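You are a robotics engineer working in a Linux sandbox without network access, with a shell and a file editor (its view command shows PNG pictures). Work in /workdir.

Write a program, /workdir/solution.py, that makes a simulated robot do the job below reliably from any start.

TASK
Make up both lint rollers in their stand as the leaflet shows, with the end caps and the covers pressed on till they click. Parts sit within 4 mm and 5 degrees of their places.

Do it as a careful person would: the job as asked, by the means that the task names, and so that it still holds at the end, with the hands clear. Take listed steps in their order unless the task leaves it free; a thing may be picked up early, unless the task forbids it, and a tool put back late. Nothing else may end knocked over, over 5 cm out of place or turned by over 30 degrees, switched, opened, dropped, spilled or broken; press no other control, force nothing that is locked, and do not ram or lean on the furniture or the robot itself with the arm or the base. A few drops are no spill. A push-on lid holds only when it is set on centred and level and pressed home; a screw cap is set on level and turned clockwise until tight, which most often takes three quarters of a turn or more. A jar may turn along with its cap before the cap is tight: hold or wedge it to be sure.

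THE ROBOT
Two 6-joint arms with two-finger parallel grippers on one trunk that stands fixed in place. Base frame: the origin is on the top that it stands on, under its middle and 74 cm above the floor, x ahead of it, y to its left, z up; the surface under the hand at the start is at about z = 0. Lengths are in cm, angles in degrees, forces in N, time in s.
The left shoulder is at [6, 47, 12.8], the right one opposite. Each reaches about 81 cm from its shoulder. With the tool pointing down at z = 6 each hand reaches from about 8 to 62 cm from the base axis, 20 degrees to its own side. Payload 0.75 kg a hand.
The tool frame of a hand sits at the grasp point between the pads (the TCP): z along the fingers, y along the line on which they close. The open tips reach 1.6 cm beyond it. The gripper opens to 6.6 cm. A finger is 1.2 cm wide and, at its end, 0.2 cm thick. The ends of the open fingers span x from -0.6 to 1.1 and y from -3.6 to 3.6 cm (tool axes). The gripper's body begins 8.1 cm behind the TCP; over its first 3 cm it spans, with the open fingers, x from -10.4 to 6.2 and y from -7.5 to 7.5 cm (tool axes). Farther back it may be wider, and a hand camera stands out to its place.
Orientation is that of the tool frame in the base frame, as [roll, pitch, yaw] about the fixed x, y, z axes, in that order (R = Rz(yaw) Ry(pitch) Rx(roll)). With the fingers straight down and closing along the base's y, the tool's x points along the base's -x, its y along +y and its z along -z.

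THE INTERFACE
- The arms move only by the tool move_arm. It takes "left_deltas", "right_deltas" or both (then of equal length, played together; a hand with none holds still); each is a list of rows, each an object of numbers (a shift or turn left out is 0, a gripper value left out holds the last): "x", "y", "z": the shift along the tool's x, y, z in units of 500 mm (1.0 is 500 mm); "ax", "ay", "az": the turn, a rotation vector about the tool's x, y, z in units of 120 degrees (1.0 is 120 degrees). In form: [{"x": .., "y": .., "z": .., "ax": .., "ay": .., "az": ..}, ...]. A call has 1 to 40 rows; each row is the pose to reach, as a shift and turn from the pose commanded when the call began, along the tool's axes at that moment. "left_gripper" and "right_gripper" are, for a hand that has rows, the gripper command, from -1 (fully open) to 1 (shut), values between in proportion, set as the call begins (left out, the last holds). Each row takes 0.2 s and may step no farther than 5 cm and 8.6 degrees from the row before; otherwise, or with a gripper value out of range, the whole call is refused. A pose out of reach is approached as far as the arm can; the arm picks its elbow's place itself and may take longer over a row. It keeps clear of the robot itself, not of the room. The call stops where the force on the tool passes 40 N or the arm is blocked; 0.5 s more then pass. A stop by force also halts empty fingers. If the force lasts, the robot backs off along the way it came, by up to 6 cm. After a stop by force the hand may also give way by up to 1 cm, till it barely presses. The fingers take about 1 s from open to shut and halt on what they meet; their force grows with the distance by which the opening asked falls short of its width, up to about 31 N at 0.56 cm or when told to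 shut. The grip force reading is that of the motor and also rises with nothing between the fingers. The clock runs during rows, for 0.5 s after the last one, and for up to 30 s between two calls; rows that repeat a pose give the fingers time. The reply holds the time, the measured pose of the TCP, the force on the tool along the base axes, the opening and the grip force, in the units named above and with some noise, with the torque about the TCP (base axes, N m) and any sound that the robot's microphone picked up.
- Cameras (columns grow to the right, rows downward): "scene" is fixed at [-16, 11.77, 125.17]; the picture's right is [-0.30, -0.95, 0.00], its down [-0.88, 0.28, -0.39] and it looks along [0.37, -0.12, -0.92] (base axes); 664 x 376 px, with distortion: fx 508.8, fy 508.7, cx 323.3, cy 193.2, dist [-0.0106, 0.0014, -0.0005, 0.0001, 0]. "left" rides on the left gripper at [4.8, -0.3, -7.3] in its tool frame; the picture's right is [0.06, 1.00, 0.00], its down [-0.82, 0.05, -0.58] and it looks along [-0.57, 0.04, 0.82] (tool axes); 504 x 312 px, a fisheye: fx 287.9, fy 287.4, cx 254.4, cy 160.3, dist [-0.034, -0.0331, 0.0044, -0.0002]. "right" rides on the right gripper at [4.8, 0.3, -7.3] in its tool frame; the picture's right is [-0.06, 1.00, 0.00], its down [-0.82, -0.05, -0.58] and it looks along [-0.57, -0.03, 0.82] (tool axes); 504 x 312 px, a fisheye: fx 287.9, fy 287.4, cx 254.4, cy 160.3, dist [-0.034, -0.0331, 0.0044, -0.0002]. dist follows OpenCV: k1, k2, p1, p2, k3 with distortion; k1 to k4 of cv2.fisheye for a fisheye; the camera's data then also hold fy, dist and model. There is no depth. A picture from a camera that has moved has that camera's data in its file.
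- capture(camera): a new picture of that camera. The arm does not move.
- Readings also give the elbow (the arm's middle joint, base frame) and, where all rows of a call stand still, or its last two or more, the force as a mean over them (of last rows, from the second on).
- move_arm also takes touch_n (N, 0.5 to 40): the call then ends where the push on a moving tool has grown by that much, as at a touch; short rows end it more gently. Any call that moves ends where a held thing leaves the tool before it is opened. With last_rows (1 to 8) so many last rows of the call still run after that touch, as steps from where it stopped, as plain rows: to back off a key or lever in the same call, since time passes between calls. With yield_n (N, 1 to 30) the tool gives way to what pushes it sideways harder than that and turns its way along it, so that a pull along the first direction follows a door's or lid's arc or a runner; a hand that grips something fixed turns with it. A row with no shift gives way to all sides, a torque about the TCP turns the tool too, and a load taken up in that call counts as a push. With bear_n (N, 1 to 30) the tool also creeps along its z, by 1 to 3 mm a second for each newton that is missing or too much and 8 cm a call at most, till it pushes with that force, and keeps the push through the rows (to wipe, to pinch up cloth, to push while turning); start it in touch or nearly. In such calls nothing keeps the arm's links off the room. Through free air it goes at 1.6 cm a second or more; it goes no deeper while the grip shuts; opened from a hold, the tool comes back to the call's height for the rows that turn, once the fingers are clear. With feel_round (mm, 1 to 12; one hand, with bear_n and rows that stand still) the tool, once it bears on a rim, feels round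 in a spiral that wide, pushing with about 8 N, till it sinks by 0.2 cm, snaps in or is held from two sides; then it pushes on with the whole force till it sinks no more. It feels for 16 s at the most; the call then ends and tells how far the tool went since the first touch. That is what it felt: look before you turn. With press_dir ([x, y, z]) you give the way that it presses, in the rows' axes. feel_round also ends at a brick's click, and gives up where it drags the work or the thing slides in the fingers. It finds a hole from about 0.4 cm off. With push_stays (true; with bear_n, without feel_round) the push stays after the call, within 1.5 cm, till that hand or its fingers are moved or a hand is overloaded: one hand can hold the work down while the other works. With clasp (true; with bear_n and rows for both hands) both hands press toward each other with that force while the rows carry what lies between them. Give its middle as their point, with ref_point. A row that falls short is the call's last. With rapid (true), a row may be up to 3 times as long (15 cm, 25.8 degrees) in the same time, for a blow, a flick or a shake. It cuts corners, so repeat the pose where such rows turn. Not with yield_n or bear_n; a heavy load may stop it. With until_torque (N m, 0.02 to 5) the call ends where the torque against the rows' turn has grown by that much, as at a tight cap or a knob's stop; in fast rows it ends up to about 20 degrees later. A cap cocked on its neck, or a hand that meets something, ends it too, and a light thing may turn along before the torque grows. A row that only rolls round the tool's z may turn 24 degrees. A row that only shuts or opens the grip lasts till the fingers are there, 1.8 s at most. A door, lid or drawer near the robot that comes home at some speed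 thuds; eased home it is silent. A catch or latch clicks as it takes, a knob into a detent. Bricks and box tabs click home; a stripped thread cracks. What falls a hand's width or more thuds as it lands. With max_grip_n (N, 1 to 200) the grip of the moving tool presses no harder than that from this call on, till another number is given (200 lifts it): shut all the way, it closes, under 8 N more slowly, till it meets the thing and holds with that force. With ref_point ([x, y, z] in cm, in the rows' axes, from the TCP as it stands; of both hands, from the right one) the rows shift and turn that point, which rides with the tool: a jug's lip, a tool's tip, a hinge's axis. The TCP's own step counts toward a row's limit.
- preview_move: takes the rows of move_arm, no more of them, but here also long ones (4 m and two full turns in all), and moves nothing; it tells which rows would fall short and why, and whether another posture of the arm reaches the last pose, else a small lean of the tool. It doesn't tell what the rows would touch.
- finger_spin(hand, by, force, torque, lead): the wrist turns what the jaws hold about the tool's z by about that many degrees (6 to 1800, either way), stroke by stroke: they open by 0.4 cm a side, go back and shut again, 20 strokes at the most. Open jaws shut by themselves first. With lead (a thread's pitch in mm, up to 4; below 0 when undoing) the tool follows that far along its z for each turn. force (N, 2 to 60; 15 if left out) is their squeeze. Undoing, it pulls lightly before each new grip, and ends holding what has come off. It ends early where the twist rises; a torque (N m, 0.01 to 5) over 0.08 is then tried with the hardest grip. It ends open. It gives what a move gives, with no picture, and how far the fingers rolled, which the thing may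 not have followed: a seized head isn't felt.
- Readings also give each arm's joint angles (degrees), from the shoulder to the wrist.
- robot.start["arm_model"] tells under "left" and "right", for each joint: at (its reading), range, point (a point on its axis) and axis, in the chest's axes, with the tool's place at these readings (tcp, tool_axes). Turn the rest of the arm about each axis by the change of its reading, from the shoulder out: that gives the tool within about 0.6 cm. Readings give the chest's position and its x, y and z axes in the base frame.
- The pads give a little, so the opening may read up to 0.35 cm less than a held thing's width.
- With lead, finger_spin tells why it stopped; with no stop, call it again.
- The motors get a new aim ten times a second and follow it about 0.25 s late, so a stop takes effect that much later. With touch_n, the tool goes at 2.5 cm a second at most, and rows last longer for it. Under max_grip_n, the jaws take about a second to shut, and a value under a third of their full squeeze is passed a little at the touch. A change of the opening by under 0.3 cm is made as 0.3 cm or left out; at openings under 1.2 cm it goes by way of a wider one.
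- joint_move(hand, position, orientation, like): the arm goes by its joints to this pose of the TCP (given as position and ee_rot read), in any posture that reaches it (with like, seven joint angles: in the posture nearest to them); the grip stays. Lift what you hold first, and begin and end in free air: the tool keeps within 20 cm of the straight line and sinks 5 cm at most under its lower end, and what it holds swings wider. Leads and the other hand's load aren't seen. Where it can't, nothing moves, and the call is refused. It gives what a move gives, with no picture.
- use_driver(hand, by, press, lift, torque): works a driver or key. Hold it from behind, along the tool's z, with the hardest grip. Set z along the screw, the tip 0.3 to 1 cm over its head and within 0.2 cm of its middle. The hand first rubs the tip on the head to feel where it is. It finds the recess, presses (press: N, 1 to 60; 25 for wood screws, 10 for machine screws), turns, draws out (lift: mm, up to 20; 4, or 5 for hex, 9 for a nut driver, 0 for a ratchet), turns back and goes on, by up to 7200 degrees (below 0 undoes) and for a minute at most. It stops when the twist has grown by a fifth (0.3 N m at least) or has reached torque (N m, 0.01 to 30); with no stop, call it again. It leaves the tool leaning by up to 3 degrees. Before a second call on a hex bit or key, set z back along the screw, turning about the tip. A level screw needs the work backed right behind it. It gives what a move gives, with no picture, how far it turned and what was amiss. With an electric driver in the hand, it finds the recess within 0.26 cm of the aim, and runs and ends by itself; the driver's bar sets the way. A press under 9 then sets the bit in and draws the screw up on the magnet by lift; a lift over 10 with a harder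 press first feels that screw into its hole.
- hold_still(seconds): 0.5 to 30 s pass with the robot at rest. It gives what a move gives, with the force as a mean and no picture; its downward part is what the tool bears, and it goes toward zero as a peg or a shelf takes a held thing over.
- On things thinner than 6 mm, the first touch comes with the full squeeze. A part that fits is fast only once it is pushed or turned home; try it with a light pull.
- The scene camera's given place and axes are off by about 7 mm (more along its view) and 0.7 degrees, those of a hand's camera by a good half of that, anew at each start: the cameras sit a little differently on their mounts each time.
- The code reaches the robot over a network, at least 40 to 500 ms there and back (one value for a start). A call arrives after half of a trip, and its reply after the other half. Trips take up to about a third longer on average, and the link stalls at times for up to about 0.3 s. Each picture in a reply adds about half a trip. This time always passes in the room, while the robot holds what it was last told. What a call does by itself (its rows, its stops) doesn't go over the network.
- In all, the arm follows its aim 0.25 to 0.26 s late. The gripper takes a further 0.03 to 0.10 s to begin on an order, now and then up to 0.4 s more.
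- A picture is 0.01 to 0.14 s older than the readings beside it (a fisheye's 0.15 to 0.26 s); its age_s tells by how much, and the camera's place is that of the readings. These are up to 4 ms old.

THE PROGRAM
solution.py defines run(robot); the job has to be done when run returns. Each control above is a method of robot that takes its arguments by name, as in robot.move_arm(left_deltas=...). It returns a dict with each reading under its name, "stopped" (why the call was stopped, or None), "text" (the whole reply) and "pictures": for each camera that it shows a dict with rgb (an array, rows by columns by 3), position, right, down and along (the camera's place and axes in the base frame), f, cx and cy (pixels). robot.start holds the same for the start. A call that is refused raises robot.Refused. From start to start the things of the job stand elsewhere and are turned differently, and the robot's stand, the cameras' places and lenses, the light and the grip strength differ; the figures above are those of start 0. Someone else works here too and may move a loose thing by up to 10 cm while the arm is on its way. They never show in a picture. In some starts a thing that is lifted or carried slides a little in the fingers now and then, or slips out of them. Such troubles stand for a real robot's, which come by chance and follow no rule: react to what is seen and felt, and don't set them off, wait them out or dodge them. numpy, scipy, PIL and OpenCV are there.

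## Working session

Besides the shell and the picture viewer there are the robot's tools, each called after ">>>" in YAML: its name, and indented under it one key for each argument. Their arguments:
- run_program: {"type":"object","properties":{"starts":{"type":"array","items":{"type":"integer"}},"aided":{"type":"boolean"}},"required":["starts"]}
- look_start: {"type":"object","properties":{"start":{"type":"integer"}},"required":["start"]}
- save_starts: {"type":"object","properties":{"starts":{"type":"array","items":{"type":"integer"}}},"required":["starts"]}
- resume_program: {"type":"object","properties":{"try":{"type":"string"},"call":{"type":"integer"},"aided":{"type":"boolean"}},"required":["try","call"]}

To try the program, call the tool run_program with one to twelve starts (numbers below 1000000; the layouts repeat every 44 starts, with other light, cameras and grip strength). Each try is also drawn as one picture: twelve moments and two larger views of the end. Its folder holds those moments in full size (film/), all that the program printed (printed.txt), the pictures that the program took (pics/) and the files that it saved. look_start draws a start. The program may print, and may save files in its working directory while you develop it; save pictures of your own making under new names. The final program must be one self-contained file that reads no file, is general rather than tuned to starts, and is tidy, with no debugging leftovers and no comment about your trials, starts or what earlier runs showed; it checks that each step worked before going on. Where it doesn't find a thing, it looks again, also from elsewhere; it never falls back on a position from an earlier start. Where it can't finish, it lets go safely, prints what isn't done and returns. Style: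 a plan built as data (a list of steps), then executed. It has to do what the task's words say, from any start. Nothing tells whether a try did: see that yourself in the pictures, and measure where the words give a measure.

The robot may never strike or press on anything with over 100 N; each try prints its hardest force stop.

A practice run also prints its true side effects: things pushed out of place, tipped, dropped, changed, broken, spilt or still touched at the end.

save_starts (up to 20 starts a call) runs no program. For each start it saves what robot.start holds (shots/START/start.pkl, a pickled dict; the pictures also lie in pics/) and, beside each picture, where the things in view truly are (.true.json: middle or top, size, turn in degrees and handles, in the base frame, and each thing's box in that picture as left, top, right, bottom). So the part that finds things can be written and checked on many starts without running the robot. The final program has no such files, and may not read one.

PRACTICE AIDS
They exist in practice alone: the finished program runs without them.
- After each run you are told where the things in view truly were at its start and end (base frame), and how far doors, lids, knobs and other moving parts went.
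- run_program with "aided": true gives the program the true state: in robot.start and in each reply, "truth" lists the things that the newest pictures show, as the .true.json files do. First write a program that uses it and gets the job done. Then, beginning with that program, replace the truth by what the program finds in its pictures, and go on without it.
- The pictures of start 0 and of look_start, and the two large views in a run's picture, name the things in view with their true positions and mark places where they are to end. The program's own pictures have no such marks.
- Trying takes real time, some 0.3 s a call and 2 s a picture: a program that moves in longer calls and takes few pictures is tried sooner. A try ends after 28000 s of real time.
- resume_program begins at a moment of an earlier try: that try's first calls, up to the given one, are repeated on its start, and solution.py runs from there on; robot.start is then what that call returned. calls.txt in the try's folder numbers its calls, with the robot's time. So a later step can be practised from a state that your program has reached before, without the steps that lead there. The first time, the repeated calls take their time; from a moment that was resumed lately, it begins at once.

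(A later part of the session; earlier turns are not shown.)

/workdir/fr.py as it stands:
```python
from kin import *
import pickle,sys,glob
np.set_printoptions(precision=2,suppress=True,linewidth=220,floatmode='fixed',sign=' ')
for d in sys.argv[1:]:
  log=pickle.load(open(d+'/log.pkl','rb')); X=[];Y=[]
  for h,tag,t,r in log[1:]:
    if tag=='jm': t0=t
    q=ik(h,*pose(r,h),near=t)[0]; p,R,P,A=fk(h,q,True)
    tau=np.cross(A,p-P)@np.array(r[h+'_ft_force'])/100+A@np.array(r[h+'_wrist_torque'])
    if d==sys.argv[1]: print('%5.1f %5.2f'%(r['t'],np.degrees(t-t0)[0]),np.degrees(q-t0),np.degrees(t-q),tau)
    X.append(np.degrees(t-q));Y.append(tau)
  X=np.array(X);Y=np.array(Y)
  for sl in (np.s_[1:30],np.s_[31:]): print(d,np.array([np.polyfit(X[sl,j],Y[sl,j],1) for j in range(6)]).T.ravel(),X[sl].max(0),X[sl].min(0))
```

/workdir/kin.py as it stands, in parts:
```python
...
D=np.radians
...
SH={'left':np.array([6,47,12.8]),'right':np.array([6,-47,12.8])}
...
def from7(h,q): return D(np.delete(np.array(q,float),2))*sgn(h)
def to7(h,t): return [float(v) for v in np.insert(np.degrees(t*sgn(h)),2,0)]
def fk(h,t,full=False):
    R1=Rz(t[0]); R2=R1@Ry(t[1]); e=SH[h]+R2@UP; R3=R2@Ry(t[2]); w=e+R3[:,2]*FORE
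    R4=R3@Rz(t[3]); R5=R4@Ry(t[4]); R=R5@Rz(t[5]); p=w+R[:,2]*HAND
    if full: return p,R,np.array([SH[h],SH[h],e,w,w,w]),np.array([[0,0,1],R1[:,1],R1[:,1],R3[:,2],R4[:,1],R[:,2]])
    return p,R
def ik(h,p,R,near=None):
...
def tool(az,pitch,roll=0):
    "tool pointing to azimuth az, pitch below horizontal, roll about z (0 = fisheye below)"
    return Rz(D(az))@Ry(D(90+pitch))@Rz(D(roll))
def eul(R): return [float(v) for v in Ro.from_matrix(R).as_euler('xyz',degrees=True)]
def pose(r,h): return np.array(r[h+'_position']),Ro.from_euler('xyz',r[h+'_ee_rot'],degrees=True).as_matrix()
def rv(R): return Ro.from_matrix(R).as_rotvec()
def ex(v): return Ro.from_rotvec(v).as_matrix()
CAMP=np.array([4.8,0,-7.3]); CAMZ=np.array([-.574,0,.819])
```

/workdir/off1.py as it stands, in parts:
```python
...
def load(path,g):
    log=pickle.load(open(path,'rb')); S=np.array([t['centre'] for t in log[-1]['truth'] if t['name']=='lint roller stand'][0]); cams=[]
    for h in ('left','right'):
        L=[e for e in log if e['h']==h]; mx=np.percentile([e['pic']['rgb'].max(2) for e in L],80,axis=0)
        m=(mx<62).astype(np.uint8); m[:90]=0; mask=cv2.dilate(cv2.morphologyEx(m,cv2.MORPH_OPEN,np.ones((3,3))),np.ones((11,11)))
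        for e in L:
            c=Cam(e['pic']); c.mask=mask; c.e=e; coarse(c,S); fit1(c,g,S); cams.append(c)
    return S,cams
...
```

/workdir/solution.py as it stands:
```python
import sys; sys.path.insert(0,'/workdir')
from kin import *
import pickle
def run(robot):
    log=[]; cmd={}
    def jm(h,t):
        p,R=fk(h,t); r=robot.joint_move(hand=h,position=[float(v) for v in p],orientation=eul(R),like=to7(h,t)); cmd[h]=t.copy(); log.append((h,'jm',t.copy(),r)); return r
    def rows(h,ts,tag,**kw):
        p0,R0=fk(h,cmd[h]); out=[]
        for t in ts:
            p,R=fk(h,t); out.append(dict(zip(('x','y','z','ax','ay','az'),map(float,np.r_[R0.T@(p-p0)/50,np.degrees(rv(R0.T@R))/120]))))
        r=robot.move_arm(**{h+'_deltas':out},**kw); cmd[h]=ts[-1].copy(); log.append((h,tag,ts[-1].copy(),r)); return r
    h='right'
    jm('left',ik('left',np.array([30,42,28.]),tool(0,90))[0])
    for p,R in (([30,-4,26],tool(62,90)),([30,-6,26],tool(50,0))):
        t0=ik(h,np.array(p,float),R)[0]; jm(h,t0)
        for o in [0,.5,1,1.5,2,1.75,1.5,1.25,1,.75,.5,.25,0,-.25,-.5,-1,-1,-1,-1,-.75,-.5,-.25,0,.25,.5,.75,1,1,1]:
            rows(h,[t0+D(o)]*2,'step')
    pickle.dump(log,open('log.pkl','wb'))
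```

```bash
cd /workdir; python3 fr.py $(ls -d runs/* | tail -3)
```

```text
  3.2  0.00 [-0.02  0.57  0.43 -0.12  0.09  0.44] [ 0.02 -0.57 -0.43  0.12 -0.09 -0.44] [-0.57  2.74  4.73 -0.16  3.87  0.01]
  4.3  0.00 [-0.01  0.63  0.34 -0.02  0.14  0.09] [ 0.01 -0.63 -0.34  0.02 -0.14 -0.09] [ 0.15  0.30  1.21  0.03  1.37  0.04]
  5.5  0.50 [ 0.39  0.84  1.10  0.30  0.16  0.61] [ 0.11 -0.34 -0.60  0.20  0.34 -0.11] [ 0.02 -2.29 -2.42 -0.03 -1.27 -0.01]
  6.6  1.00 [ 0.80  1.80  0.91  0.71  1.39  0.69] [ 0.20 -0.80  0.09  0.29 -0.39  0.31] [-0.25  0.60  1.87 -0.14  1.86 -0.01]
  7.8  1.50 [ 1.37  1.83  1.92  1.17  1.25  1.34] [ 0.13 -0.33 -0.42  0.33  0.25  0.16] [ 0.10 -0.95 -0.32 -0.01  0.25 -0.02]
  8.9  2.00 [ 1.81  2.70  1.88  1.87  2.11  1.99] [ 0.19 -0.70  0.12  0.13 -0.11  0.01] [-0.36 -1.81 -2.07 -0.15 -1.12  0.01]
 10.0  1.75 [ 1.86  2.61  2.16  1.67  1.72  2.04] [-0.11 -0.86 -0.41  0.08  0.03 -0.29] [ 0.16  1.80  3.16  0.07  2.43 -0.01]
 11.2  1.50 [ 1.60  2.54  2.25  1.65  1.50  1.87] [-0.10 -1.04 -0.75 -0.15 -0.00 -0.37] [ 0.08  2.12  2.68  0.01  1.68 -0.01]
 12.3  1.25 [ 1.27  2.64  1.94  1.40  1.12  1.53] [-0.02 -1.39 -0.69 -0.15  0.13 -0.28] [ 0.23 -0.22 -1.12  0.08 -1.10  0.09]
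 13.4  1.00 [ 1.09  2.72  1.34  1.38  1.24  1.35] [-0.09 -1.72 -0.34 -0.38 -0.24 -0.35] [ 0.10  2.48  3.20  0.06  2.06 -0.00]
 14.6  0.75 [ 0.91  2.69  1.20  0.82  0.91  0.94] [-0.16 -1.94 -0.45 -0.07 -0.16 -0.19] [ 0.31  0.18 -0.78  0.18 -1.01  0.03]
 15.7  0.50 [ 0.56  2.56  1.11  0.70  0.53  0.63] [-0.06 -2.06 -0.61 -0.20 -0.03 -0.13] [-0.36  1.62  1.00 -0.05  0.14 -0.01]
 16.9  0.25 [ 0.35  2.59  0.27  0.48  0.65  0.44] [-0.10 -2.34 -0.02 -0.23 -0.40 -0.19] [ 0.34  0.52 -0.81  0.15 -1.28 -0.01]
 18.0  0.00 [ 0.06  2.52  0.36  0.15  0.42  0.12] [-0.06 -2.52 -0.36 -0.15 -0.42 -0.12] [ 0.13  1.71  0.79  0.09 -0.13  0.01]
 19.1 -0.25 [-0.13  2.22  0.34 -0.16 -0.36 -0.09] [-0.12 -2.47 -0.59 -0.09  0.11 -0.16] [ 0.70 -0.63 -2.66  0.27 -2.76 -0.00]
 20.3 -0.50 [-0.28  2.08 -0.12 -0.69 -0.38 -0.54] [-0.22 -2.58 -0.38  0.19 -0.12  0.04] [ 0.13  2.44  2.17  0.12  0.91  0.03]
 21.4 -1.00 [-0.79  1.25 -0.11 -0.96 -1.26 -0.64] [-0.21 -2.25 -0.89 -0.04  0.26 -0.36] [ 0.92  3.06  2.46  0.42  0.84  0.00]
 22.5 -1.00 [-0.83  1.14 -0.03 -0.96 -1.34 -0.67] [-0.17 -2.14 -0.97 -0.04  0.34 -0.33] [ 0.32  2.53  1.71  0.15  0.28 -0.02]
 23.7 -1.00 [-0.84  1.19 -0.26 -0.96 -1.15 -0.59] [-0.16 -2.19 -0.74 -0.04  0.15 -0.41] [ 0.47  2.23  1.40  0.22  0.12  0.02]
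 24.8 -1.00 [-0.85  1.11 -0.21 -0.96 -1.22 -0.60] [-0.15 -2.11 -0.79 -0.04  0.22 -0.40] [ 0.40  2.17  1.21  0.23 -0.06  0.01]
 25.9 -0.75 [-0.87  1.03 -0.22 -0.86 -0.74 -0.79] [ 0.12 -1.78 -0.53  0.11 -0.01  0.04] [ 0.10  2.26  2.00  0.01  0.86  0.05]
 27.1 -0.50 [-0.68  0.98 -0.18 -0.43 -0.71 -0.44] [ 0.18 -1.48 -0.32 -0.07  0.21 -0.06] [-0.29 -0.49 -1.64 -0.17 -1.80 -0.05]
 28.2 -0.25 [-0.37  1.07  0.42 -0.34 -0.70 -0.30] [ 0.12 -1.32 -0.67  0.09  0.45  0.05] [ 0.15 -1.36 -2.53 -0.00 -2.26  0.05]
 29.4  0.00 [-0.15  1.22  0.51 -0.14 -0.33 -0.00] [ 0.15 -1.22 -0.51  0.14  0.33  0.00] [-0.02 -2.48 -3.59 -0.08 -2.70  0.02]
 30.5  0.25 [ 0.07  1.08  0.20  0.18  0.62  0.14] [ 0.18 -0.83  0.05  0.07 -0.37  0.11] [-0.21  0.21  1.14 -0.15  1.36  0.00]
 31.6  0.50 [ 0.30  1.19 -0.03  0.41  0.64  0.56] [ 0.20 -0.69  0.53  0.09 -0.14 -0.06] [-0.58 -1.14 -0.88 -0.26 -0.33 -0.01]
 32.8  0.75 [ 0.52  1.32  0.10  0.61  0.78  0.46] [ 0.23 -0.57  0.65  0.14 -0.03  0.29] [-0.75 -1.82 -1.66 -0.31 -0.86 -0.03]
 33.9  1.00 [ 0.88  1.44  0.97  0.62  0.90  0.82] [ 0.12 -0.44  0.03  0.38  0.10  0.18] [-0.10 -0.43  0.53 -0.12  0.84  0.01]
 35.0  1.00 [ 0.87  1.56  0.82  0.83  1.02  0.80] [ 0.13 -0.56  0.18  0.17 -0.02  0.20] [-0.00 -1.95 -1.90 -0.02 -0.98  0.00]
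 36.2  1.00 [ 0.90  1.68  0.69  0.83  1.13  0.83] [ 0.10 -0.68  0.31  0.17 -0.13  0.17] [-0.07 -1.46 -1.54 -0.07 -0.89 -0.01]
 40.1  0.00 [-0.09  1.87 -0.15 -0.08  0.38  0.30] [ 0.09 -1.87  0.15  0.08 -0.38 -0.30] [ 0.24  2.34 -0.71 -0.13  0.71  0.02]
 41.2  0.00 [-0.09  1.82 -0.09 -0.10  0.37  0.31] [ 0.09 -1.82  0.09  0.10 -0.37 -0.31] [ 0.72  2.05 -0.91 -0.29  0.66 -0.00]
 42.5  0.50 [ 0.31  1.81  0.35  0.45  0.45  0.45] [ 0.19 -1.31  0.15  0.05  0.05  0.05] [ 0.04  0.99 -1.27 -0.18 -0.01 -0.02]
 43.6  1.00 [ 0.83  1.78  0.82  1.21  1.09  0.74] [ 0.17 -0.78  0.18 -0.21 -0.09  0.26] [-0.09  0.00 -1.80 -0.25 -0.40 -0.07]
 44.7  1.50 [ 1.35  1.80  1.46  1.37  1.40  1.48] [ 0.15 -0.30  0.04  0.13  0.10  0.02] [-0.40 -1.44 -2.05 -0.15 -0.82 -0.01]
 45.9  2.00 [ 1.81  1.98  1.88  1.91  2.18  1.71] [ 0.19  0.02  0.12  0.09 -0.18  0.29] [-0.08 -1.67 -2.01 -0.27 -0.87 -0.07]
 47.0  1.75 [ 1.76  1.96  1.94  1.53  2.28  1.87] [-0.01 -0.21 -0.19  0.22 -0.53 -0.12] [ 0.12 -0.97 -0.47 -0.05 -0.31  0.01]
 48.2  1.50 [ 1.78  1.93  1.93  2.03  1.88  1.43] [-0.28 -0.43 -0.43 -0.53 -0.38  0.07] [-0.10 -0.16  1.05  0.12  0.06 -0.01]
 49.3  1.25 [ 1.45  1.94  1.94  1.84  1.85  0.97] [-0.20 -0.69 -0.69 -0.59 -0.60  0.28] [-0.27  0.77  2.24  0.26  0.51 -0.04]
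 50.5  1.00 [ 1.20  1.91  1.85  1.34  1.18  1.01] [-0.20 -0.91 -0.85 -0.34 -0.18 -0.01] [-0.20  1.14  2.37  0.28  0.74 -0.02]
 51.6  0.75 [ 0.78  1.93  1.63  0.32  0.96  1.20] [-0.03 -1.18 -0.88  0.43 -0.21 -0.45] [ 0.73  1.40  1.41 -0.01  0.83  0.01]
 52.7  0.50 [ 0.67  1.95  1.41  0.51  0.71  0.69] [-0.17 -1.45 -0.91 -0.01 -0.21 -0.19] [ 0.03  1.87  2.57  0.32  1.00  0.06]
 53.9  0.25 [ 0.42  1.91  1.12  0.56  0.61  0.52] [-0.17 -1.66 -0.87 -0.31 -0.36 -0.27] [ 0.27  3.00  3.09  0.27  1.36  0.02]
 55.0  0.00 [ 0.19  1.74  0.88  0.19  0.35  0.30] [-0.19 -1.74 -0.88 -0.19 -0.35 -0.30] [ 0.11  3.35  3.37  0.34  1.49  0.02]
 56.1 -0.25 [-0.11  1.46  0.62  0.25 -0.12 -0.42] [-0.14 -1.71 -0.87 -0.50 -0.13  0.17] [-0.55  3.25  3.16  0.45  1.36 -0.00]
 57.3 -0.50 [-0.46  1.25  0.39 -0.90 -0.20 -0.19] [-0.04 -1.75 -0.89  0.40 -0.30 -0.31] [ 0.83  2.19  2.28  0.10  1.18  0.07]
 58.4 -1.00 [-0.89  0.73  0.02 -1.29 -0.69 -0.57] [-0.11 -1.73 -1.02  0.29 -0.31 -0.43] [ 0.84  2.81  2.35  0.09  1.37  0.06]
 59.6 -1.00 [-0.87  0.69 -0.11 -1.08 -0.68 -0.76] [-0.13 -1.69 -0.89  0.08 -0.32 -0.24] [ 0.70  2.53  2.23  0.09  1.23  0.03]
 60.7 -1.00 [-0.95  0.60 -0.12 -1.35 -0.62 -0.56] [-0.05 -1.60 -0.88  0.35 -0.38 -0.44] [ 0.13  2.48  2.03  0.21  1.08  0.03]
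 61.8 -1.00 [-0.90  0.63 -0.22 -1.14 -0.68 -0.72] [-0.10 -1.63 -0.78  0.14 -0.32 -0.28] [ 0.46  2.48  1.71  0.13  1.09  0.05]
 63.1 -0.75 [-0.87  0.62 -0.22 -0.89 -0.91 -0.54] [ 0.12 -1.37 -0.53  0.14  0.16 -0.21] [ 0.10  1.82  1.02  0.07  0.59 -0.01]
 64.2 -0.50 [-0.66  0.60 -0.20 -0.67 -0.34 -0.46] [ 0.16 -1.10 -0.30  0.17 -0.16 -0.04] [ 0.50  1.29  0.19 -0.10  0.32 -0.00]
 65.3 -0.25 [-0.24  0.61 -0.23  0.40 -0.35 -0.58] [-0.01 -0.86 -0.02 -0.65  0.10  0.33] [-0.28  0.71 -0.06  0.02  0.01 -0.05]
 66.5  0.00 [ 0.04  0.64  0.01  0.39 -0.30 -0.36] [-0.04 -0.64 -0.01 -0.39  0.30  0.36] [-0.07 -0.24 -1.61 -0.14 -0.32  0.00]
 67.6  0.25 [ 0.15  0.56  0.28  0.31  0.62  0.37] [ 0.10 -0.31 -0.03 -0.06 -0.37 -0.12] [-0.40 -0.16 -1.10 -0.08 -0.38 -0.05]
 68.8  0.50 [ 0.49  0.59  0.49  0.91  0.62  0.14] [ 0.01 -0.09  0.01 -0.41 -0.12  0.36] [-0.52 -1.65 -1.92 -0.12 -0.70 -0.01]
 69.9  0.75 [ 0.57  0.86  0.74  0.64  0.85  0.79] [ 0.18 -0.11  0.01  0.11 -0.10 -0.04] [-0.08 -1.89 -2.18 -0.18 -0.78  0.03]
 71.0  1.00 [ 0.96  1.06  1.17  0.70  0.79  1.39] [ 0.04 -0.06 -0.17  0.30  0.21 -0.39] [ 0.14 -1.55 -1.80 -0.24 -0.74 -0.03]
 72.2  1.00 [ 0.94  1.08  1.15  1.11  0.90  1.12] [ 0.06 -0.08 -0.15 -0.11  0.10 -0.12] [ 0.09 -1.64 -1.34 -0.16 -0.71  0.00]
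 73.3  1.00 [ 0.96  1.07  1.15  1.21  1.01  1.05] [ 0.04 -0.07 -0.15 -0.21 -0.01 -0.05] [ 0.03 -1.36 -0.67 -0.09 -0.54 -0.01]
runs/006_start2 [-1.83 -1.49 -1.35 -0.40 -2.19 -0.02  0.09 -1.73 -0.35  0.03 -0.11  0.01] [ 0.23 -0.33  0.65  0.38  0.45  0.31] [-0.22 -2.58 -0.97 -0.38 -0.42 -0.41]
runs/006_start2 [-0.19 -2.53 -4.25 -0.19 -1.76 -0.09  0.09 -1.64 -1.32  0.01 -0.02 -0.01] [ 0.19  0.02  0.18  0.43  0.30  0.36] [-0.28 -1.82 -1.02 -0.65 -0.60 -0.45]
runs/006_start5 [-0.77 -0.04  0.10 -0.25 -0.42  0.02 -0.05  0.16 -0.17 -0.01 -0.38  0.00] [ 0.35 -0.11  0.27  0.34  0.85  0.34] [-0.31 -2.61 -1.50 -0.17 -0.57 -0.21]
runs/006_start5 [-0.51 -2.31 -4.25 -0.18 -1.47 -0.03  0.14 -1.81 -0.93 -0.01 -0.03 -0.00] [ 0.33  0.04  0.35  0.52  0.32  0.50] [-0.49 -1.96 -0.80 -0.72 -0.55 -0.48]
runs/006_start8 [-0.90 -0.27  0.47 -0.03 -0.41  0.01  0.09  0.40  0.87  0.01  0.32  0.01] [ 0.42  0.36  0.34  0.24  0.73  0.34] [-0.24 -3.24 -1.39 -0.20 -0.67 -0.29]
runs/006_start8 [-0.22 -2.24 -5.05 -0.24 -2.32 -0.03  0.16 -1.50 -1.63  0.01 -0.20  0.01] [ 0.51  0.12  0.16  1.07  0.21  0.62] [-0.37 -1.95 -0.94 -1.12 -0.74 -0.85]
```

```bash
cd /workdir; python3 -c "
from kin import *
import pickle
np.set_printoptions(precision=2,suppress=True,linewidth=220,floatmode='fixed',sign=' ')
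log=pickle.load(open('runs/006_start2/log.pkl','rb'))
for h,tag,t,r in log[1:45]:
    if tag=='jm': t0=t
    q=from7(h,r[h+'_joint angles']); p,R=pose(r,h); pc,Rc=fk(h,t); pq,Rq=fk(h,q)
    print('%5.2f'%np.degrees(t-t0)[0],np.degrees(q-t0),'cmd-read',pc-p,np.degrees(rv(Rc@R.T)),'fk',pq-p,r[h+'_ft_force'],r[h+'_wrist_torque'])
"
```

```text
 0.00 [-0.03  0.54  0.47 -0.20  0.09  0.47] cmd-read [-0.06 -0.00  0.70] [ 1.02 -0.43  0.50] fk [ 0.03 -0.03  0.01] [-9.0, -18.4, -11.1] [0.18, -0.04, -0.01]
 0.00 [-0.03  0.54  0.37 -0.00  0.09  0.07] cmd-read [-0.03 -0.03  0.70] [ 0.97 -0.52  0.10] fk [ 0.01 -0.02  0.06] [-3.3, -5.1, -1.8] [-0.16, 0.06, -0.04]
 0.50 [ 0.37  0.94  0.97  0.30  0.19  0.47] cmd-read [-0.18 -0.01  0.58] [ 0.62 -0.12  0.29] fk [ 0.03  0.02 -0.02] [3.7, 6.8, 7.0] [-0.22, 0.07, 0.01]
 1.00 [ 0.77  1.84  0.97  0.70  1.39  0.57] cmd-read [-0.25  0.09  0.64] [ 1.09 -0.29 -0.02] fk [ 0.03 -0.02 -0.06] [-4.1, -8.8, -3.5] [0.0, -0.05, 0.01]
 1.50 [ 1.37  1.84  1.97  1.20  1.29  1.27] cmd-read [-0.23  0.03  0.49] [ 0.58  0.03  0.08] fk [-0.02 -0.02 -0.03] [-0.8, -1.2, 1.5] [0.03, -0.08, 0.02]
 2.00 [ 1.87  2.64  1.97  1.80  2.09  1.97] cmd-read [-0.23 -0.01  0.53] [ 0.67 -0.21  0.21] fk [-0.03 -0.01  0.01] [4.0, 6.3, 5.7] [-0.22, 0.05, 0.0]
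 1.75 [ 1.87  2.64  2.07  1.60  1.79  1.97] cmd-read [ 0.02 -0.11  0.92] [ 1.15 -0.48  0.21] fk [ 0.01 -0.01  0.02] [-6.7, -12.6, -7.1] [0.24, -0.06, 0.0]
 1.50 [ 1.57  2.64  2.07  1.60  1.69  1.77] cmd-read [ 0.09 -0.11  1.23] [ 1.55 -0.93  0.22] fk [ 0.04 -0.03  0.00] [-4.6, -8.7, -6.6] [0.12, -0.04, 0.0]
 1.25 [ 1.27  2.64  1.87  1.40  1.19  1.47] cmd-read [-0.03 -0.19  1.51] [ 1.67 -1.02  0.21] fk [-0.00 -0.01  0.04] [2.6, 6.4, 2.3] [-0.21, 0.08, -0.08]
 1.00 [ 1.07  2.64  1.57  1.30  1.09  1.27] cmd-read [ 0.09 -0.26  1.63] [ 1.88 -1.38  0.12] fk [ 0.04 -0.03 -0.04] [-5.9, -10.8, -8.1] [0.24, -0.06, -0.01]
 0.75 [ 0.97  2.64  1.37  0.80  0.79  0.97] cmd-read [ 0.02 -0.29  1.87] [ 2.23 -1.26  0.00] fk [-0.04  0.02 -0.04] [2.2, 5.6, 1.2] [-0.11, 0.13, -0.03]
 0.50 [ 0.57  2.54  1.17  0.70  0.59  0.57] cmd-read [-0.04 -0.32  2.06] [ 2.29 -1.45  0.01] fk [-0.02 -0.03 -0.00] [0.4, -0.8, -3.2] [-0.03, 0.13, 0.0]
 0.25 [ 0.37  2.54  0.47  0.40  0.59  0.37] cmd-read [-0.02 -0.38  2.02] [ 2.31 -1.51  0.01] fk [ 0.00 -0.03 -0.06] [3.0, 6.9, 1.0] [-0.17, 0.12, 0.01]
 0.00 [ 0.07  2.54  0.37  0.10  0.39  0.07] cmd-read [-0.07 -0.33  2.34] [ 2.82 -1.73  0.01] fk [ 0.01  0.01 -0.02] [0.5, 1.5, -2.7] [-0.16, 0.14, -0.01]
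-0.25 [-0.13  2.24  0.37 -0.20 -0.41 -0.13] cmd-read [-0.12 -0.48  2.42] [ 2.53 -1.52  0.01] fk [ 0.02  0.01 -0.04] [6.2, 13.9, 5.1] [-0.19, 0.12, 0.0]
-0.50 [-0.23  2.14 -0.13 -0.70 -0.31 -0.53] cmd-read [-0.12 -0.47  2.42] [ 2.77 -1.37 -0.19] fk [-0.04  0.01 -0.05] [-3.1, -4.8, -6.6] [0.2, -0.04, -0.03]
-1.00 [-0.83  1.24 -0.03 -0.90 -1.21 -0.63] cmd-read [-0.08 -0.52  2.38] [ 2.46 -1.47  0.13] fk [-0.01 -0.03 -0.03] [-4.3, -3.7, -7.9] [0.23, -0.07, 0.0]
-1.00 [-0.83  1.24 -0.13 -0.90 -1.21 -0.63] cmd-read [-0.10 -0.50  2.33] [ 2.37 -1.43  0.13] fk [-0.02 -0.00 -0.04] [-1.7, -1.7, -6.0] [0.17, -0.08, 0.02]
-1.00 [-0.83  1.14 -0.23 -0.90 -1.21 -0.63] cmd-read [-0.10 -0.48  2.26] [ 2.37 -1.43  0.23] fk [-0.02  0.01  0.03] [-1.6, -0.8, -5.2] [0.18, -0.06, -0.02]
-1.00 [-0.83  1.14 -0.23 -0.90 -1.21 -0.63] cmd-read [-0.11 -0.47  2.21] [ 2.28 -1.38  0.23] fk [-0.03  0.02 -0.02] [-0.9, 0.1, -4.7] [0.15, -0.01, -0.01]
-0.75 [-0.83  1.14 -0.33 -0.90 -0.61 -0.83] cmd-read [-0.28 -0.22  1.80] [ 2.07 -1.07  0.13] fk [-0.02  0.01 -0.04] [-2.8, -4.2, -6.1] [0.11, -0.11, -0.05]
-0.50 [-0.63  1.14 -0.33 -0.50 -0.61 -0.53] cmd-read [-0.30 -0.25  1.44] [ 1.35 -0.84  0.21] fk [-0.01  0.03 -0.06] [4.6, 6.6, 2.6] [0.14, -0.15, 0.05]
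-0.25 [-0.33  1.14  0.37 -0.30 -0.61 -0.33] cmd-read [-0.29 -0.24  1.47] [ 1.39 -0.68  0.11] fk [-0.05  0.01 -0.03] [4.9, 9.4, 5.0] [0.11, -0.13, -0.05]
 0.00 [-0.13  1.14  0.77 -0.10 -0.41 -0.03] cmd-read [-0.30 -0.18  1.30] [ 1.28 -0.57  0.20] fk [-0.04 -0.02 -0.05] [6.8, 12.1, 8.4] [-0.06, -0.05, -0.02]
 0.25 [ 0.07  1.14  0.07  0.10  0.69  0.17] cmd-read [-0.18  0.03  0.69] [ 1.04 -0.50  0.10] fk [ 0.03 -0.01  0.01] [-2.5, -5.4, -1.5] [-0.2, 0.03, 0.0]
 0.50 [ 0.27  1.14  0.07  0.40  0.59  0.47] cmd-read [-0.26 -0.07  0.34] [ 0.31 -0.07  0.29] fk [ 0.02 -0.03  0.00] [1.7, 0.6, 2.5] [0.04, -0.08, 0.01]
 0.75 [ 0.57  1.24  0.27  0.60  0.69  0.47] cmd-read [-0.32 -0.07  0.18] [ 0.02  0.12 -0.01] fk [-0.04  0.01 -0.01] [3.1, 2.4, 4.2] [0.14, -0.12, 0.03]
 1.00 [ 0.87  1.64  0.67  0.70  1.09  0.77] cmd-read [-0.26 -0.01  0.37] [ 0.43  0.17  0.08] fk [-0.00  0.03 -0.02] [-2.4, -4.9, -0.9] [0.17, -0.19, -0.01]
 1.00 [ 0.87  1.64  0.77  0.80  1.09  0.77] cmd-read [-0.21 -0.04  0.40] [ 0.43 -0.06 -0.01] fk [ 0.01 -0.00 -0.04] [2.4, 4.5, 5.1] [0.01, -0.04, 0.0]
 1.00 [ 0.87  1.64  0.77  0.80  1.09  0.77] cmd-read [-0.19 -0.06  0.44] [ 0.52 -0.10 -0.01] fk [ 0.03 -0.02 -0.00] [2.3, 4.0, 4.0] [-0.01, -0.06, 0.01]
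 0.00 [-0.03  1.89 -0.16  0.12  0.42  0.14] cmd-read [-0.19 -0.42  1.55] [ 1.68 -1.09 -0.10] fk [-0.01  0.01 -0.04] [4.7, 8.6, -2.1] [-0.15, 0.16, 0.11]
 0.00 [-0.03  1.79 -0.06  0.12  0.42  0.14] cmd-read [-0.18 -0.39  1.55] [ 1.68 -1.08 -0.10] fk [-0.02 -0.01 -0.03] [3.7, 8.8, -1.6] [-0.14, 0.12, 0.12]
 0.50 [ 0.27  1.79  0.34  0.22  0.52  0.54] cmd-read [-0.26 -0.22  0.95] [ 1.08 -0.36  0.18] fk [-0.02  0.02  0.01] [3.6, 6.5, -0.7] [0.13, -0.13, -0.03]
 1.00 [ 0.77  1.79  0.74  1.12  1.22  0.74] cmd-read [-0.22 -0.10  0.56] [ 0.72 -0.24  0.25] fk [ 0.02  0.02  0.02] [3.1, 5.3, 1.0] [0.11, -0.19, -0.05]
 1.50 [ 1.37  1.79  1.44  1.52  1.52  1.34] cmd-read [-0.13 -0.01  0.17] [ 0.22  0.08  0.11] fk [-0.01  0.00 -0.03] [2.0, 1.9, 3.3] [0.11, -0.1, -0.01]
 2.00 [ 1.77  1.99  1.84  1.92  2.22  1.64] cmd-read [-0.11  0.02 -0.06] [ 0.20  0.23  0.03] fk [ 0.03  0.00  0.00] [0.9, 1.4, 3.5] [0.12, -0.19, -0.02]
 1.75 [ 1.77  1.99  1.94  1.72  2.32  1.74] cmd-read [ 0.12 -0.03  0.46] [ 0.72 -0.40 -0.34] fk [ 0.02 -0.01 -0.06] [-1.0, -1.1, 1.8] [0.0, 0.0, -0.05]
 1.50 [ 1.67  1.99  1.94  1.82  1.92  1.54] cmd-read [ 0.20  0.01  0.83] [ 0.95 -0.88 -0.10] fk [ 0.04 -0.01 -0.06] [-1.8, -3.7, -0.6] [0.04, -0.05, 0.0]
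 1.25 [ 1.47  1.99  1.84  1.92  1.92  0.84] cmd-read [ 0.18  0.07  1.32] [ 1.71 -1.10 -0.09] fk [ 0.01  0.04  0.01] [-1.9, -4.9, -2.6] [-0.05, 0.0, 0.07]
 1.00 [ 1.27  1.99  1.84  1.42  1.12  0.94] cmd-read [ 0.17  0.07  1.47] [ 1.65 -1.04 -0.06] fk [-0.02  0.03 -0.05] [-1.6, -4.2, -2.9] [-0.18, 0.13, 0.11]
 0.75 [ 0.77  1.99  1.64  0.22  0.92  1.24] cmd-read [ 0.14 -0.01  1.66] [ 1.90 -0.95 -0.35] fk [-0.00  0.01 -0.04] [-1.5, 0.2, -2.6] [-0.17, 0.16, 0.07]
 0.50 [ 0.57  1.89  1.34  0.42  0.82  0.64] cmd-read [ 0.15 -0.07  1.95] [ 2.20 -1.20 -0.23] fk [ 0.05 -0.01  0.07] [-1.4, -2.6, -4.2] [-0.13, 0.19, 0.06]
 0.25 [ 0.37  1.89  1.14  0.42  0.72  0.54] cmd-read [ 0.10 -0.10  2.16] [ 2.31 -1.65 -0.11] fk [ 0.00 -0.00 -0.03] [-1.0, -0.9, -6.4] [-0.08, 0.1, 0.07]
 0.00 [ 0.27  1.79  0.84  0.42  0.42  0.04] cmd-read [ 0.11 -0.16  2.23] [ 2.40 -1.62 -0.20] fk [-0.02  0.03 -0.05] [-0.6, -0.9, -7.0] [-0.12, 0.13, 0.08]
```

```bash
cd /workdir; python3 - <<'E'
s=open('solution.py').read()
i=s.index("    for p,R in (")
s=s[:i]+'''    t0=ik(h,np.array([30,-4,26.]),tool(62,90))[0]; jm(h,t0)
    def hold(n):
        for k in range(n): log.append((h,'hold',cmd[h].copy(),robot.hold_still(seconds=.5)))
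    hold(3)
    for k in range(3): rows(h,[cmd[h]+D(.5)],'step'); hold(3)
    for k in range(3): rows(h,[cmd[h]+D(.5)*(i+1)/6 for i in range(6)],'ramp'); hold(2)
    for j in (4,2,3):
        for k in range(5): rows(h,[cmd[h]+D(.3)*np.eye(6)[j]],'one%d'%j); hold(1)
    pickle.dump(log,open('log.pkl','wb'))
'''
open('solution.py','w').write(s)
E
cat > fr2.py <<'E'
from kin import *
import pickle,sys
np.set_printoptions(precision=2,suppress=True,linewidth=220,floatmode='fixed',sign=' ')
log=pickle.load(open(sys.argv[1]+'/log.pkl','rb'))
for h,tag,t,r in log[1:]:
    if tag=='jm': t0=t
    q=from7(h,r[h+'_joint angles']); p,R=pose(r,h); pc,Rc=fk(h,t); pq,Rq=fk(h,q)
    print('%4s %4.1f'%(tag,r['t']),np.degrees(t-q),pc-p,r[h+'_ft_force'],r[h+'_wrist_torque'])
E
```

```text
(no output)
```

>>> run_program:
  starts: [2]

```text
start 2: the program ran to its end; ended at 67 s after 56 calls; force stops 0; side effects: none; picture: runs/007_start2/film.png
truly, at the start (base frame, cm): large roller handle middle [27.3, 25.9, 4.2], turned -90.0 degrees; large sticky roll middle [15.4, -14.2, 5.8], turned 16.0 degrees; small roller handle middle [26.3, 15.9, 4.2], turned -90.0 degrees; small sticky roll middle [22.4, -30.6, 4.8], turned -158.0 degrees; large end cap middle [34.8, 3.0, 1.6], turned -56.0 degrees; large roller cover middle [34.5, -13.7, 3.4], turned -96.0 degrees; small end cap middle [39.7, -22.9, 1.6], turned -75.0 degrees; small roller cover middle [31.6, -36.0, 2.9], turned 133.0 degrees; lint roller stand middle [24.5, -1.0, 3.3], turned -90.0 degrees; lint roller board middle [27.5, -1.0, 2.2], turned -90.0 degrees; lint roller leaflet middle [57.0, -1.0, 13.3], turned -90.0 degrees
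truly, at the end (base frame, cm): large roller handle middle [27.3, 25.9, 4.2], turned -90.0 degrees; large sticky roll middle [15.4, -14.2, 5.8], turned 16.0 degrees; small roller handle middle [26.3, 15.9, 4.2], turned -90.0 degrees; small sticky roll middle [22.4, -30.6, 4.8], turned -158.0 degrees; large end cap middle [34.8, 3.0, 1.6], turned -56.0 degrees; large roller cover middle [34.5, -13.7, 3.4], turned -96.0 degrees; small end cap middle [39.7, -22.9, 1.6], turned -75.0 degrees; small roller cover middle [31.6, -36.0, 2.9], turned 133.0 degrees; lint roller stand middle [24.5, -1.0, 3.3], turned -90.0 degrees; lint roller board middle [27.5, -1.0, 2.2], turned -90.0 degrees; lint roller leaflet middle [57.0, -1.0, 13.3], turned -90.0 degrees
```

```bash
cd /workdir; python3 fr2.py $(ls -d runs/* | tail -1)
```

```text
  jm  3.2 [ 0.13 -0.44 -0.67  0.00  0.01 -0.37] [-0.09  0.02  0.67] [-9.9, -16.6, -10.7] [0.18, -0.09, -0.02]
hold  4.5 [ 0.13 -0.64 -0.17  0.00 -0.19 -0.27] [-0.07 -0.03  0.64] [-4.8, -9.1, -4.3] [-0.06, -0.01, -0.07]
hold  5.7 [ 0.13 -0.64 -0.17  0.00 -0.19 -0.27] [-0.08 -0.02  0.65] [-4.7, -7.8, -3.7] [-0.09, -0.01, -0.06]
hold  6.9 [ 0.03 -0.64 -0.17  0.00 -0.19 -0.27] [-0.08 -0.03  0.65] [-3.3, -7.8, -3.4] [-0.08, -0.01, -0.08]
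step  7.8 [ 0.13 -0.24 -0.97  0.20  0.51  0.23] [-0.21  0.02  0.67] [5.5, 7.3, 7.0] [-0.19, 0.07, 0.02]
hold  9.1 [ 0.13 -0.24 -1.17  0.20  0.61  0.23] [-0.17  0.02  0.78] [4.2, 7.3, 6.0] [-0.22, 0.02, 0.05]
hold 10.3 [ 0.13 -0.24 -1.17  0.20  0.61  0.23] [-0.16  0.02  0.81] [4.6, 6.0, 5.8] [-0.17, 0.04, 0.01]
hold 11.5 [ 0.13 -0.24 -1.27  0.20  0.61  0.23] [-0.15  0.02  0.83] [3.7, 5.8, 5.7] [-0.16, 0.03, 0.01]
step 12.6 [ 0.13 -0.04 -0.77  0.20  0.51  0.13] [-0.19  0.05  0.44] [-5.0, -9.4, -5.1] [0.15, -0.12, -0.07]
hold 13.8 [ 0.13 -0.34 -0.77  0.10  0.21  0.13] [-0.13  0.05  0.60] [-6.7, -13.6, -6.5] [0.14, -0.14, 0.0]
hold 15.0 [ 0.13 -0.34 -0.67  0.10  0.21  0.13] [-0.13  0.04  0.60] [-6.6, -12.3, -6.0] [0.17, -0.16, -0.01]
hold 16.2 [ 0.13 -0.34 -0.67  0.10  0.21  0.13] [-0.12  0.03  0.60] [-5.6, -11.8, -5.8] [0.17, -0.12, -0.04]
step 17.2 [ 0.13 -0.24 -0.57  0.30  0.21  0.03] [-0.15  0.05  0.44] [-6.3, -13.5, -6.4] [0.17, -0.1, 0.05]
hold 18.4 [ 0.03 -0.54 -0.47  0.20 -0.09 -0.07] [-0.08  0.02  0.69] [-2.6, -6.7, -1.6] [-0.12, 0.01, 0.0]
hold 19.6 [ 0.03 -0.54 -0.47  0.20 -0.09 -0.07] [-0.08  0.01  0.69] [-2.5, -5.5, -2.4] [-0.15, 0.03, -0.01]
hold 20.9 [ 0.03 -0.64 -0.47  0.20 -0.09 -0.07] [-0.07 -0.00  0.70] [-2.0, -6.0, -1.5] [-0.11, -0.01, -0.06]
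ramp 22.8 [ 0.03 -0.34 -0.37  0.10  0.21  0.13] [-0.12 -0.03  0.46] [1.2, 0.1, 2.7] [0.03, -0.08, 0.02]
hold 24.1 [ 0.03 -0.34 -0.37  0.10  0.21  0.03] [-0.09 -0.03  0.49] [-3.6, -7.0, -1.3] [0.14, -0.14, -0.03]
hold 25.3 [ 0.03 -0.34 -0.37  0.10  0.11  0.03] [-0.08 -0.02  0.51] [-4.5, -8.7, -4.5] [0.16, -0.13, -0.01]
ramp 27.2 [ 0.13 -0.44 -0.47  0.30  0.21  0.03] [-0.17  0.03  0.58] [-4.7, -10.1, -3.0] [0.13, -0.06, 0.01]
hold 28.5 [ 0.13 -0.44 -0.47  0.30  0.21  0.03] [-0.17  0.02  0.59] [-3.2, -8.3, -3.3] [0.14, -0.02, 0.02]
hold 29.7 [ 0.03 -0.44 -0.47  0.30  0.21  0.03] [-0.16  0.01  0.59] [-3.3, -8.2, -3.2] [0.11, -0.03, 0.03]
ramp 31.6 [ 0.23 -0.54 -0.37  0.10  0.21  0.13] [-0.21  0.01  0.59] [-3.8, -9.3, -3.9] [0.18, -0.13, -0.02]
hold 32.8 [ 0.13 -0.54 -0.37  0.10  0.11  0.13] [-0.18  0.00  0.60] [-4.5, -9.0, -2.7] [0.15, -0.18, -0.02]
hold 34.0 [ 0.13 -0.54 -0.37  0.10  0.11  0.13] [-0.17  0.00  0.61] [-3.9, -8.8, -3.0] [0.16, -0.13, -0.02]
one4 35.0 [ 0.13 -0.54 -0.37  0.10  0.41  0.13] [-0.21 -0.10  0.64] [1.8, 2.8, 3.2] [0.0, -0.04, 0.01]
hold 36.2 [ 0.13 -0.54 -0.37  0.10  0.41  0.13] [-0.23 -0.08  0.69] [1.9, 2.0, 3.6] [-0.07, -0.07, 0.02]
one4 37.2 [ 0.13 -0.64 -0.57 -0.10  0.41  0.13] [-0.14 -0.09  0.76] [3.8, 5.8, 4.7] [-0.19, 0.04, 0.02]
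hold 38.4 [ 0.13 -0.64 -0.97 -0.00  0.51  0.13] [-0.12 -0.06  0.93] [-3.5, -7.5, -3.9] [0.17, -0.06, 0.04]
one4 39.3 [ 0.03 -0.64 -0.87  0.10  0.41  0.13] [-0.10 -0.04  0.93] [-3.8, -8.8, -4.3] [0.22, -0.05, 0.03]
hold 40.6 [ 0.03 -0.64 -0.87  0.10  0.41  0.13] [-0.09 -0.04  0.93] [-3.5, -8.4, -4.4] [0.17, -0.05, 0.01]
one4 41.5 [ 0.03 -0.64 -0.97  0.10  0.51  0.13] [-0.09 -0.04  0.97] [-4.4, -7.9, -2.7] [0.21, -0.05, 0.04]
hold 42.7 [ 0.03 -0.64 -0.87  0.10  0.21  0.13] [-0.08  0.02  0.92] [-6.7, -14.6, -8.3] [0.18, -0.17, 0.0]
one4 43.7 [ 0.03 -0.64 -0.77  0.10  0.51  0.13] [-0.12 -0.08  0.93] [0.5, 0.2, 0.7] [-0.1, -0.01, -0.02]
hold 44.9 [ 0.03 -0.64 -0.87  0.10  0.51  0.13] [-0.12 -0.08  0.94] [0.2, 0.3, 1.4] [-0.11, -0.01, -0.01]
one2 45.8 [ 0.03 -0.64 -0.57  0.20  0.31  0.13] [-0.11 -0.08  0.82] [-4.6, -9.8, -4.6] [0.22, 0.01, 0.0]
hold 47.0 [ 0.03 -0.64 -0.47  0.20  0.21  0.13] [-0.11 -0.08  0.81] [-4.5, -9.3, -3.9] [0.21, -0.06, 0.02]
one2 48.0 [ 0.03 -0.64 -0.17  0.10  0.01  0.13] [-0.05 -0.07  0.64] [-3.3, -6.4, -3.8] [0.2, -0.14, -0.04]
hold 49.2 [ 0.03 -0.74 -0.17 -0.00  0.01  0.13] [-0.05 -0.07  0.65] [-4.5, -7.3, -2.9] [0.19, -0.15, -0.08]
one2 50.2 [ 0.03 -0.74 -0.27 -0.00  0.21  0.13] [-0.07 -0.09  0.76] [3.0, 8.6, 5.6] [-0.23, 0.05, -0.02]
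hold 51.4 [ 0.03 -0.74 -0.37 -0.00  0.21  0.13] [-0.07 -0.09  0.80] [3.8, 6.9, 5.2] [-0.2, 0.04, -0.02]
one2 52.3 [ 0.03 -0.74 -0.17  0.10  0.21  0.13] [-0.12 -0.16  0.68] [0.5, 0.6, 1.0] [0.15, -0.04, 0.03]
hold 53.6 [ 0.03 -0.74 -0.17  0.10  0.21  0.13] [-0.12 -0.16  0.70] [1.1, 1.7, 1.8] [0.11, 0.03, 0.02]
one2 54.5 [ 0.03 -0.74  0.13 -0.00  0.11  0.13] [-0.07 -0.15  0.59] [-2.4, -4.7, -1.5] [0.14, -0.11, -0.02]
hold 55.7 [ 0.03 -0.74  0.13 -0.00  0.01  0.13] [-0.06 -0.14  0.61] [-0.6, 0.2, 2.4] [0.03, -0.08, -0.01]
one3 56.7 [ 0.03 -0.84  0.03  0.30  0.01  0.13] [-0.18 -0.08  0.65] [3.9, 7.5, 6.0] [-0.14, 0.04, 0.0]
hold 57.9 [ 0.03 -0.84 -0.07  0.30  0.01  0.13] [-0.17 -0.07  0.69] [3.2, 5.4, 4.7] [-0.11, 0.01, 0.02]
one3 58.8 [ 0.03 -0.84 -0.07  0.10  0.11  0.13] [-0.10 -0.09  0.69] [3.7, 5.7, 3.7] [-0.11, -0.01, -0.01]
hold 60.1 [ 0.03 -0.84 -0.17  0.10  0.11  0.13] [-0.09 -0.09  0.72] [2.7, 4.7, 3.3] [-0.1, -0.01, 0.02]
one3 61.0 [ 0.03 -0.84 -0.17 -0.00  0.11  0.13] [-0.05 -0.10  0.73] [-2.1, -5.5, -2.1] [0.1, -0.1, 0.04]
hold 62.2 [ 0.03 -0.84 -0.17 -0.00  0.11  0.13] [-0.04 -0.10  0.74] [-2.6, -3.8, -1.5] [0.03, -0.08, -0.01]
one3 63.2 [ 0.03 -0.84 -0.17  0.20  0.11  0.13] [-0.12 -0.07  0.76] [-1.2, -4.2, -0.4] [0.03, -0.06, 0.01]
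hold 64.4 [ 0.03 -0.84 -0.17  0.20  0.11  0.13] [-0.12 -0.08  0.77] [-1.6, -3.2, 0.0] [0.0, -0.06, -0.01]
one3 65.3 [ 0.03 -0.84 -0.17  0.10  0.11  0.13] [-0.08 -0.10  0.80] [-1.5, -4.9, -1.3] [0.11, -0.14, -0.02]
hold 66.6 [ 0.03 -0.84 -0.17  0.10  0.11  0.13] [-0.08 -0.10  0.81] [-1.7, -4.0, -1.3] [0.06, -0.09, 0.0]
```

```bash
cd /workdir; cat > cal2.py <<'E'
from kin import *
X={'left':np.r_[D([-1.429,-0.288,0.14,4.331,0.111,1.74]),0.167,-0.373,-0.078,D([0.302,0.047]),0.115,-0.468,-0.356,D([-0.019,0.078,0.099])],
   'right':np.r_[D([-0.458,0.298,-0.177,1.268,1.722,0.173]),0.484,-0.088,-0.135,D([0.218,-0.269]),0.619,-0.018,-0.714,D([-0.588,-0.099,0.011])]}
PM={'left':np.array([4.775,-.29,-7.308]),'right':np.array([4.774,.292,-7.293])}
def tfk(h,q):
    x=X[h]; p,R=fk(h,q+x[:6]); B=ex(np.r_[x[9:11],0]); return SH[h]+B@(p-SH[h])+x[6:9],B@R
def tik(h,p,R,near=None):
    x=X[h]; B=ex(np.r_[x[9:11],0]); return [t-x[:6] for t in ik(h,SH[h]+B.T@(np.array(p,float)-x[6:9]-SH[h]),B.T@R,near)]
def qof(r,h): return ik(h,*pose(r,h),near=from7(h,r[h+'_joint angles']))[0]
def truecam(e):
    from cam0 import Cam
    h=e['h']; c=Cam(e['pic']); p0,R0=pose(e['r'],h); p,R=tfk(h,qof(e['r'],h)); x=X[h]
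    c.p=p+R@(PM[h]+x[11:14]); c.R=R@ex(x[14:17])@R0.T@c.R0; c.p0,c.R0=c.p.copy(),c.R.copy(); c.e=e; return c
E
cat > solution.py <<'E'
import sys,warnings; sys.path.insert(0,'/workdir'); warnings.simplefilter('ignore')
from cal2 import *
import pickle
def run(robot):
    log=[]; cmd={}
    def jm(h,p,R):
        t=tik(h,p,R)
        if not t: print('no ik',h,p); return
        t=t[0]; p,R=fk(h,t)
        try: r=robot.joint_move(hand=h,position=[float(v) for v in p],orientation=eul(R),like=to7(h,t))
        except robot.Refused as e: print('refused',h,p,e); return
        cmd[h]=(p,R)
        if r['stopped']: print(r['stopped'])
        return r
    def line(h,d,**kw):
        p,R=cmd[h]; n=max(2,int(np.linalg.norm(d)/1.5)); d=np.array(d,float)
        r=robot.move_arm(**{h+'_deltas':[dict(zip('xyz',map(float,R.T@d*(i+1)/n/50))) for i in range(n)]},**kw); cmd[h]=(p+d,R); return r
    def grip(h,v,**kw):
        r=robot.move_arm(**{h+'_deltas':[{'x':0.0}],h+'_gripper':v},**kw); print('grip',h,v,r[h+'_width'],r[h+'_grasp_force'],r['stopped']); return r
    def snap(h,tag):
        r=robot.hold_still(seconds=0.6); c=robot.capture(camera=h)
        log.append(dict(h=h,tag=tag,r=r,pic=c['pictures'][h],truth=c['truth']))
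    def see(h,target,R,dist,tag,ang=20):
        v=R@np.array([-np.sin(D(ang)),0,np.cos(D(ang))]); p=np.array(target)-v*dist-R@CAMP
        if jm(h,p,R): snap(h,tag)
    jm('right',[30,-30,28],tool(0,90))
    for y,n in ((25.95,'L'),(15.9,'S')):
        for x in (18,22,27,32,37):
            see('left',[x,y,4.2],tool(-90,100),17,'handle'+n,15)
    jm('left',[28,20,30],tool(-90,90))
    see('right',[28,20,38],tool(88,15),36,'g')
    for v in (-1,0,1):
        grip('left',v); snap('left','finger')
    for roll in (0,45,90,135,-45,-90,-135):
        jm('left',[28,20,30],tool(-90,90,roll)); snap('right','gripper')
    grip('left',-1)
    for roll in (-90,0):
        jm('left',[28,20,30],tool(-90,90,roll)); snap('right','gripper')
    jm('left',[28,30,30],tool(-90,90))
    jm('right',[30,-20,28],tool(60,90))
    for name,c,zg,R in (('capS',[39.7,-22.9],2.8,tool(35,90)),('capL',[34.8,3.0],2.8,tool(0,90)),('rollL',[15.4,-14.2],10,tool(74,90))):
        jm('right',c+[22],R); line('right',[0,0,-9+(zg>5)*3]); snap('right',name+'hover')
        for k in range(3):
            r=robot.hold_still(seconds=.5); p,_=tfk('right',qof(r,'right')); line('right',np.r_[c,zg+(k==0)*1.5]-p)
        snap('right',name+'at'); grip('right',1,max_grip_n=15); snap('right',name+'grip'); keep=cmd['right']; line('right',[0,0,18]); snap('right',name+'held'); up=cmd['right']
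        Q=np.array([26,0,26.]); jm('right',Q,tool(68,90)); 
        see('left',Q+[0,0,-1.2-3*(zg>5)],tool(-80,15),14+5*(zg>5),name+'side')
        jm('left',[24,25,30],tool(-80,15)); jm('right',Q,tool(68,0)); T=Q+tool(68,0)[:,2]*(2+7*(zg>5))
        see('left',T,tool(-100,10),15,name+'under'); see('left',T,tool(-80,10),15,name+'under')
        jm('left',[28,30,30],tool(-90,90)); jm('right',Q,tool(68,90))
        robot.joint_move(hand='right',position=[float(v) for v in up[0]],orientation=eul(up[1])); cmd['right']=up; line('right',[0,0,-18]); grip('right',-1); line('right',[0,0,18])
    pickle.dump(log,open('log.pkl','wb'))
E
```

```text
(no output)
```

>>> run_program:
  starts: [2]
  aided: true

```text
start 2: the program crashed; ended at 177 s after 134 calls; force stops 2, the hardest at 57 N; side effects: none; picture: runs/008_start2/film.png
truly, at the start (base frame, cm): large roller handle middle [27.3, 25.9, 4.2], turned -90.0 degrees; large sticky roll middle [15.4, -14.2, 5.8], turned 16.0 degrees; small roller handle middle [26.3, 15.9, 4.2], turned -90.0 degrees; small sticky roll middle [22.4, -30.6, 4.8], turned -158.0 degrees; large end cap middle [34.8, 3.0, 1.6], turned -56.0 degrees; large roller cover middle [34.5, -13.7, 3.4], turned -96.0 degrees; small end cap middle [39.7, -22.9, 1.6], turned -75.0 degrees; small roller cover middle [31.6, -36.0, 2.9], turned 133.0 degrees; lint roller stand middle [24.5, -1.0, 3.3], turned -90.0 degrees; lint roller board middle [27.5, -1.0, 2.2], turned -90.0 degrees; lint roller leaflet middle [57.0, -1.0, 13.3], turned -90.0 degrees
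truly, at the end (base frame, cm): large roller handle middle [27.3, 26.0, 4.2], turned -90.0 degrees; large sticky roll middle [15.4, -14.2, 5.8], turned 16.0 degrees; small roller handle middle [26.3, 16.0, 4.2], turned -90.0 degrees; small sticky roll middle [22.4, -30.6, 4.8], turned -158.0 degrees; large end cap middle [34.7, 11.1, 1.6], turned -57.0 degrees; large roller cover middle [34.1, 1.6, 3.4], turned 0.0 degrees; small end cap middle [38.7, -22.2, 1.6], turned -73.0 degrees; small roller cover middle [31.7, -36.4, 2.9], turned -78.0 degrees; lint roller stand middle [24.5, -1.0, 3.3], turned -90.0 degrees; lint roller board middle [27.5, -1.0, 2.2], turned -90.0 degrees; lint roller leaflet middle [57.0, -1.0, 13.3], turned -90.0 degrees
grip left -1 6.59 0.2 None
grip left 0 3.3 0.2 None
grip left 1 0.0 20.0 None
grip left -1 6.53 0.1 None
grip right 1 2.46 12.5 None
no ik right [26.  0. 26.]
refused right [24.8997421   0.27326516 26.58233608] it found no way there; nothing moved
no ik right [26.  0. 26.]
grip right -1 6.59 0.1 None
no ik right [34.8, 3.0, 22]
grip right 1 0.0 20.6 None
no ik right [26.  0. 26.]
refused left [26.18105321  6.31238357 27.10662156] it found no way there; nothing moved
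stopped (left hand): the force on the tool passed its limit at 40 N (the readings are from after the stop) (hand on the other arm); the commanded pose is now the measured one
refused left [26.85421934  9.34537905 27.74368208] it found no way there; nothing moved
no ik right [26.  0. 26.]
Traceback (most recent call last):
  File "solution.py", line 51, in run
    robot.joint_move(hand='right',position=[float(v) for v in up[0]],orientation=eul(up[1])); cmd['right']=up; line('right',[0,0,-18]); grip('right',-1); line('right',[0,0,18])
    ~~~~~~~~~~~~~~~~^^^^^^^^^^^^^^^^^^^^^^^^^^^^^^^^^^^^^^^^^^^^^^^^^^^^^^^^^^^^^^^^^^^^^^^^
Refused: it found no way there; nothing moved
```

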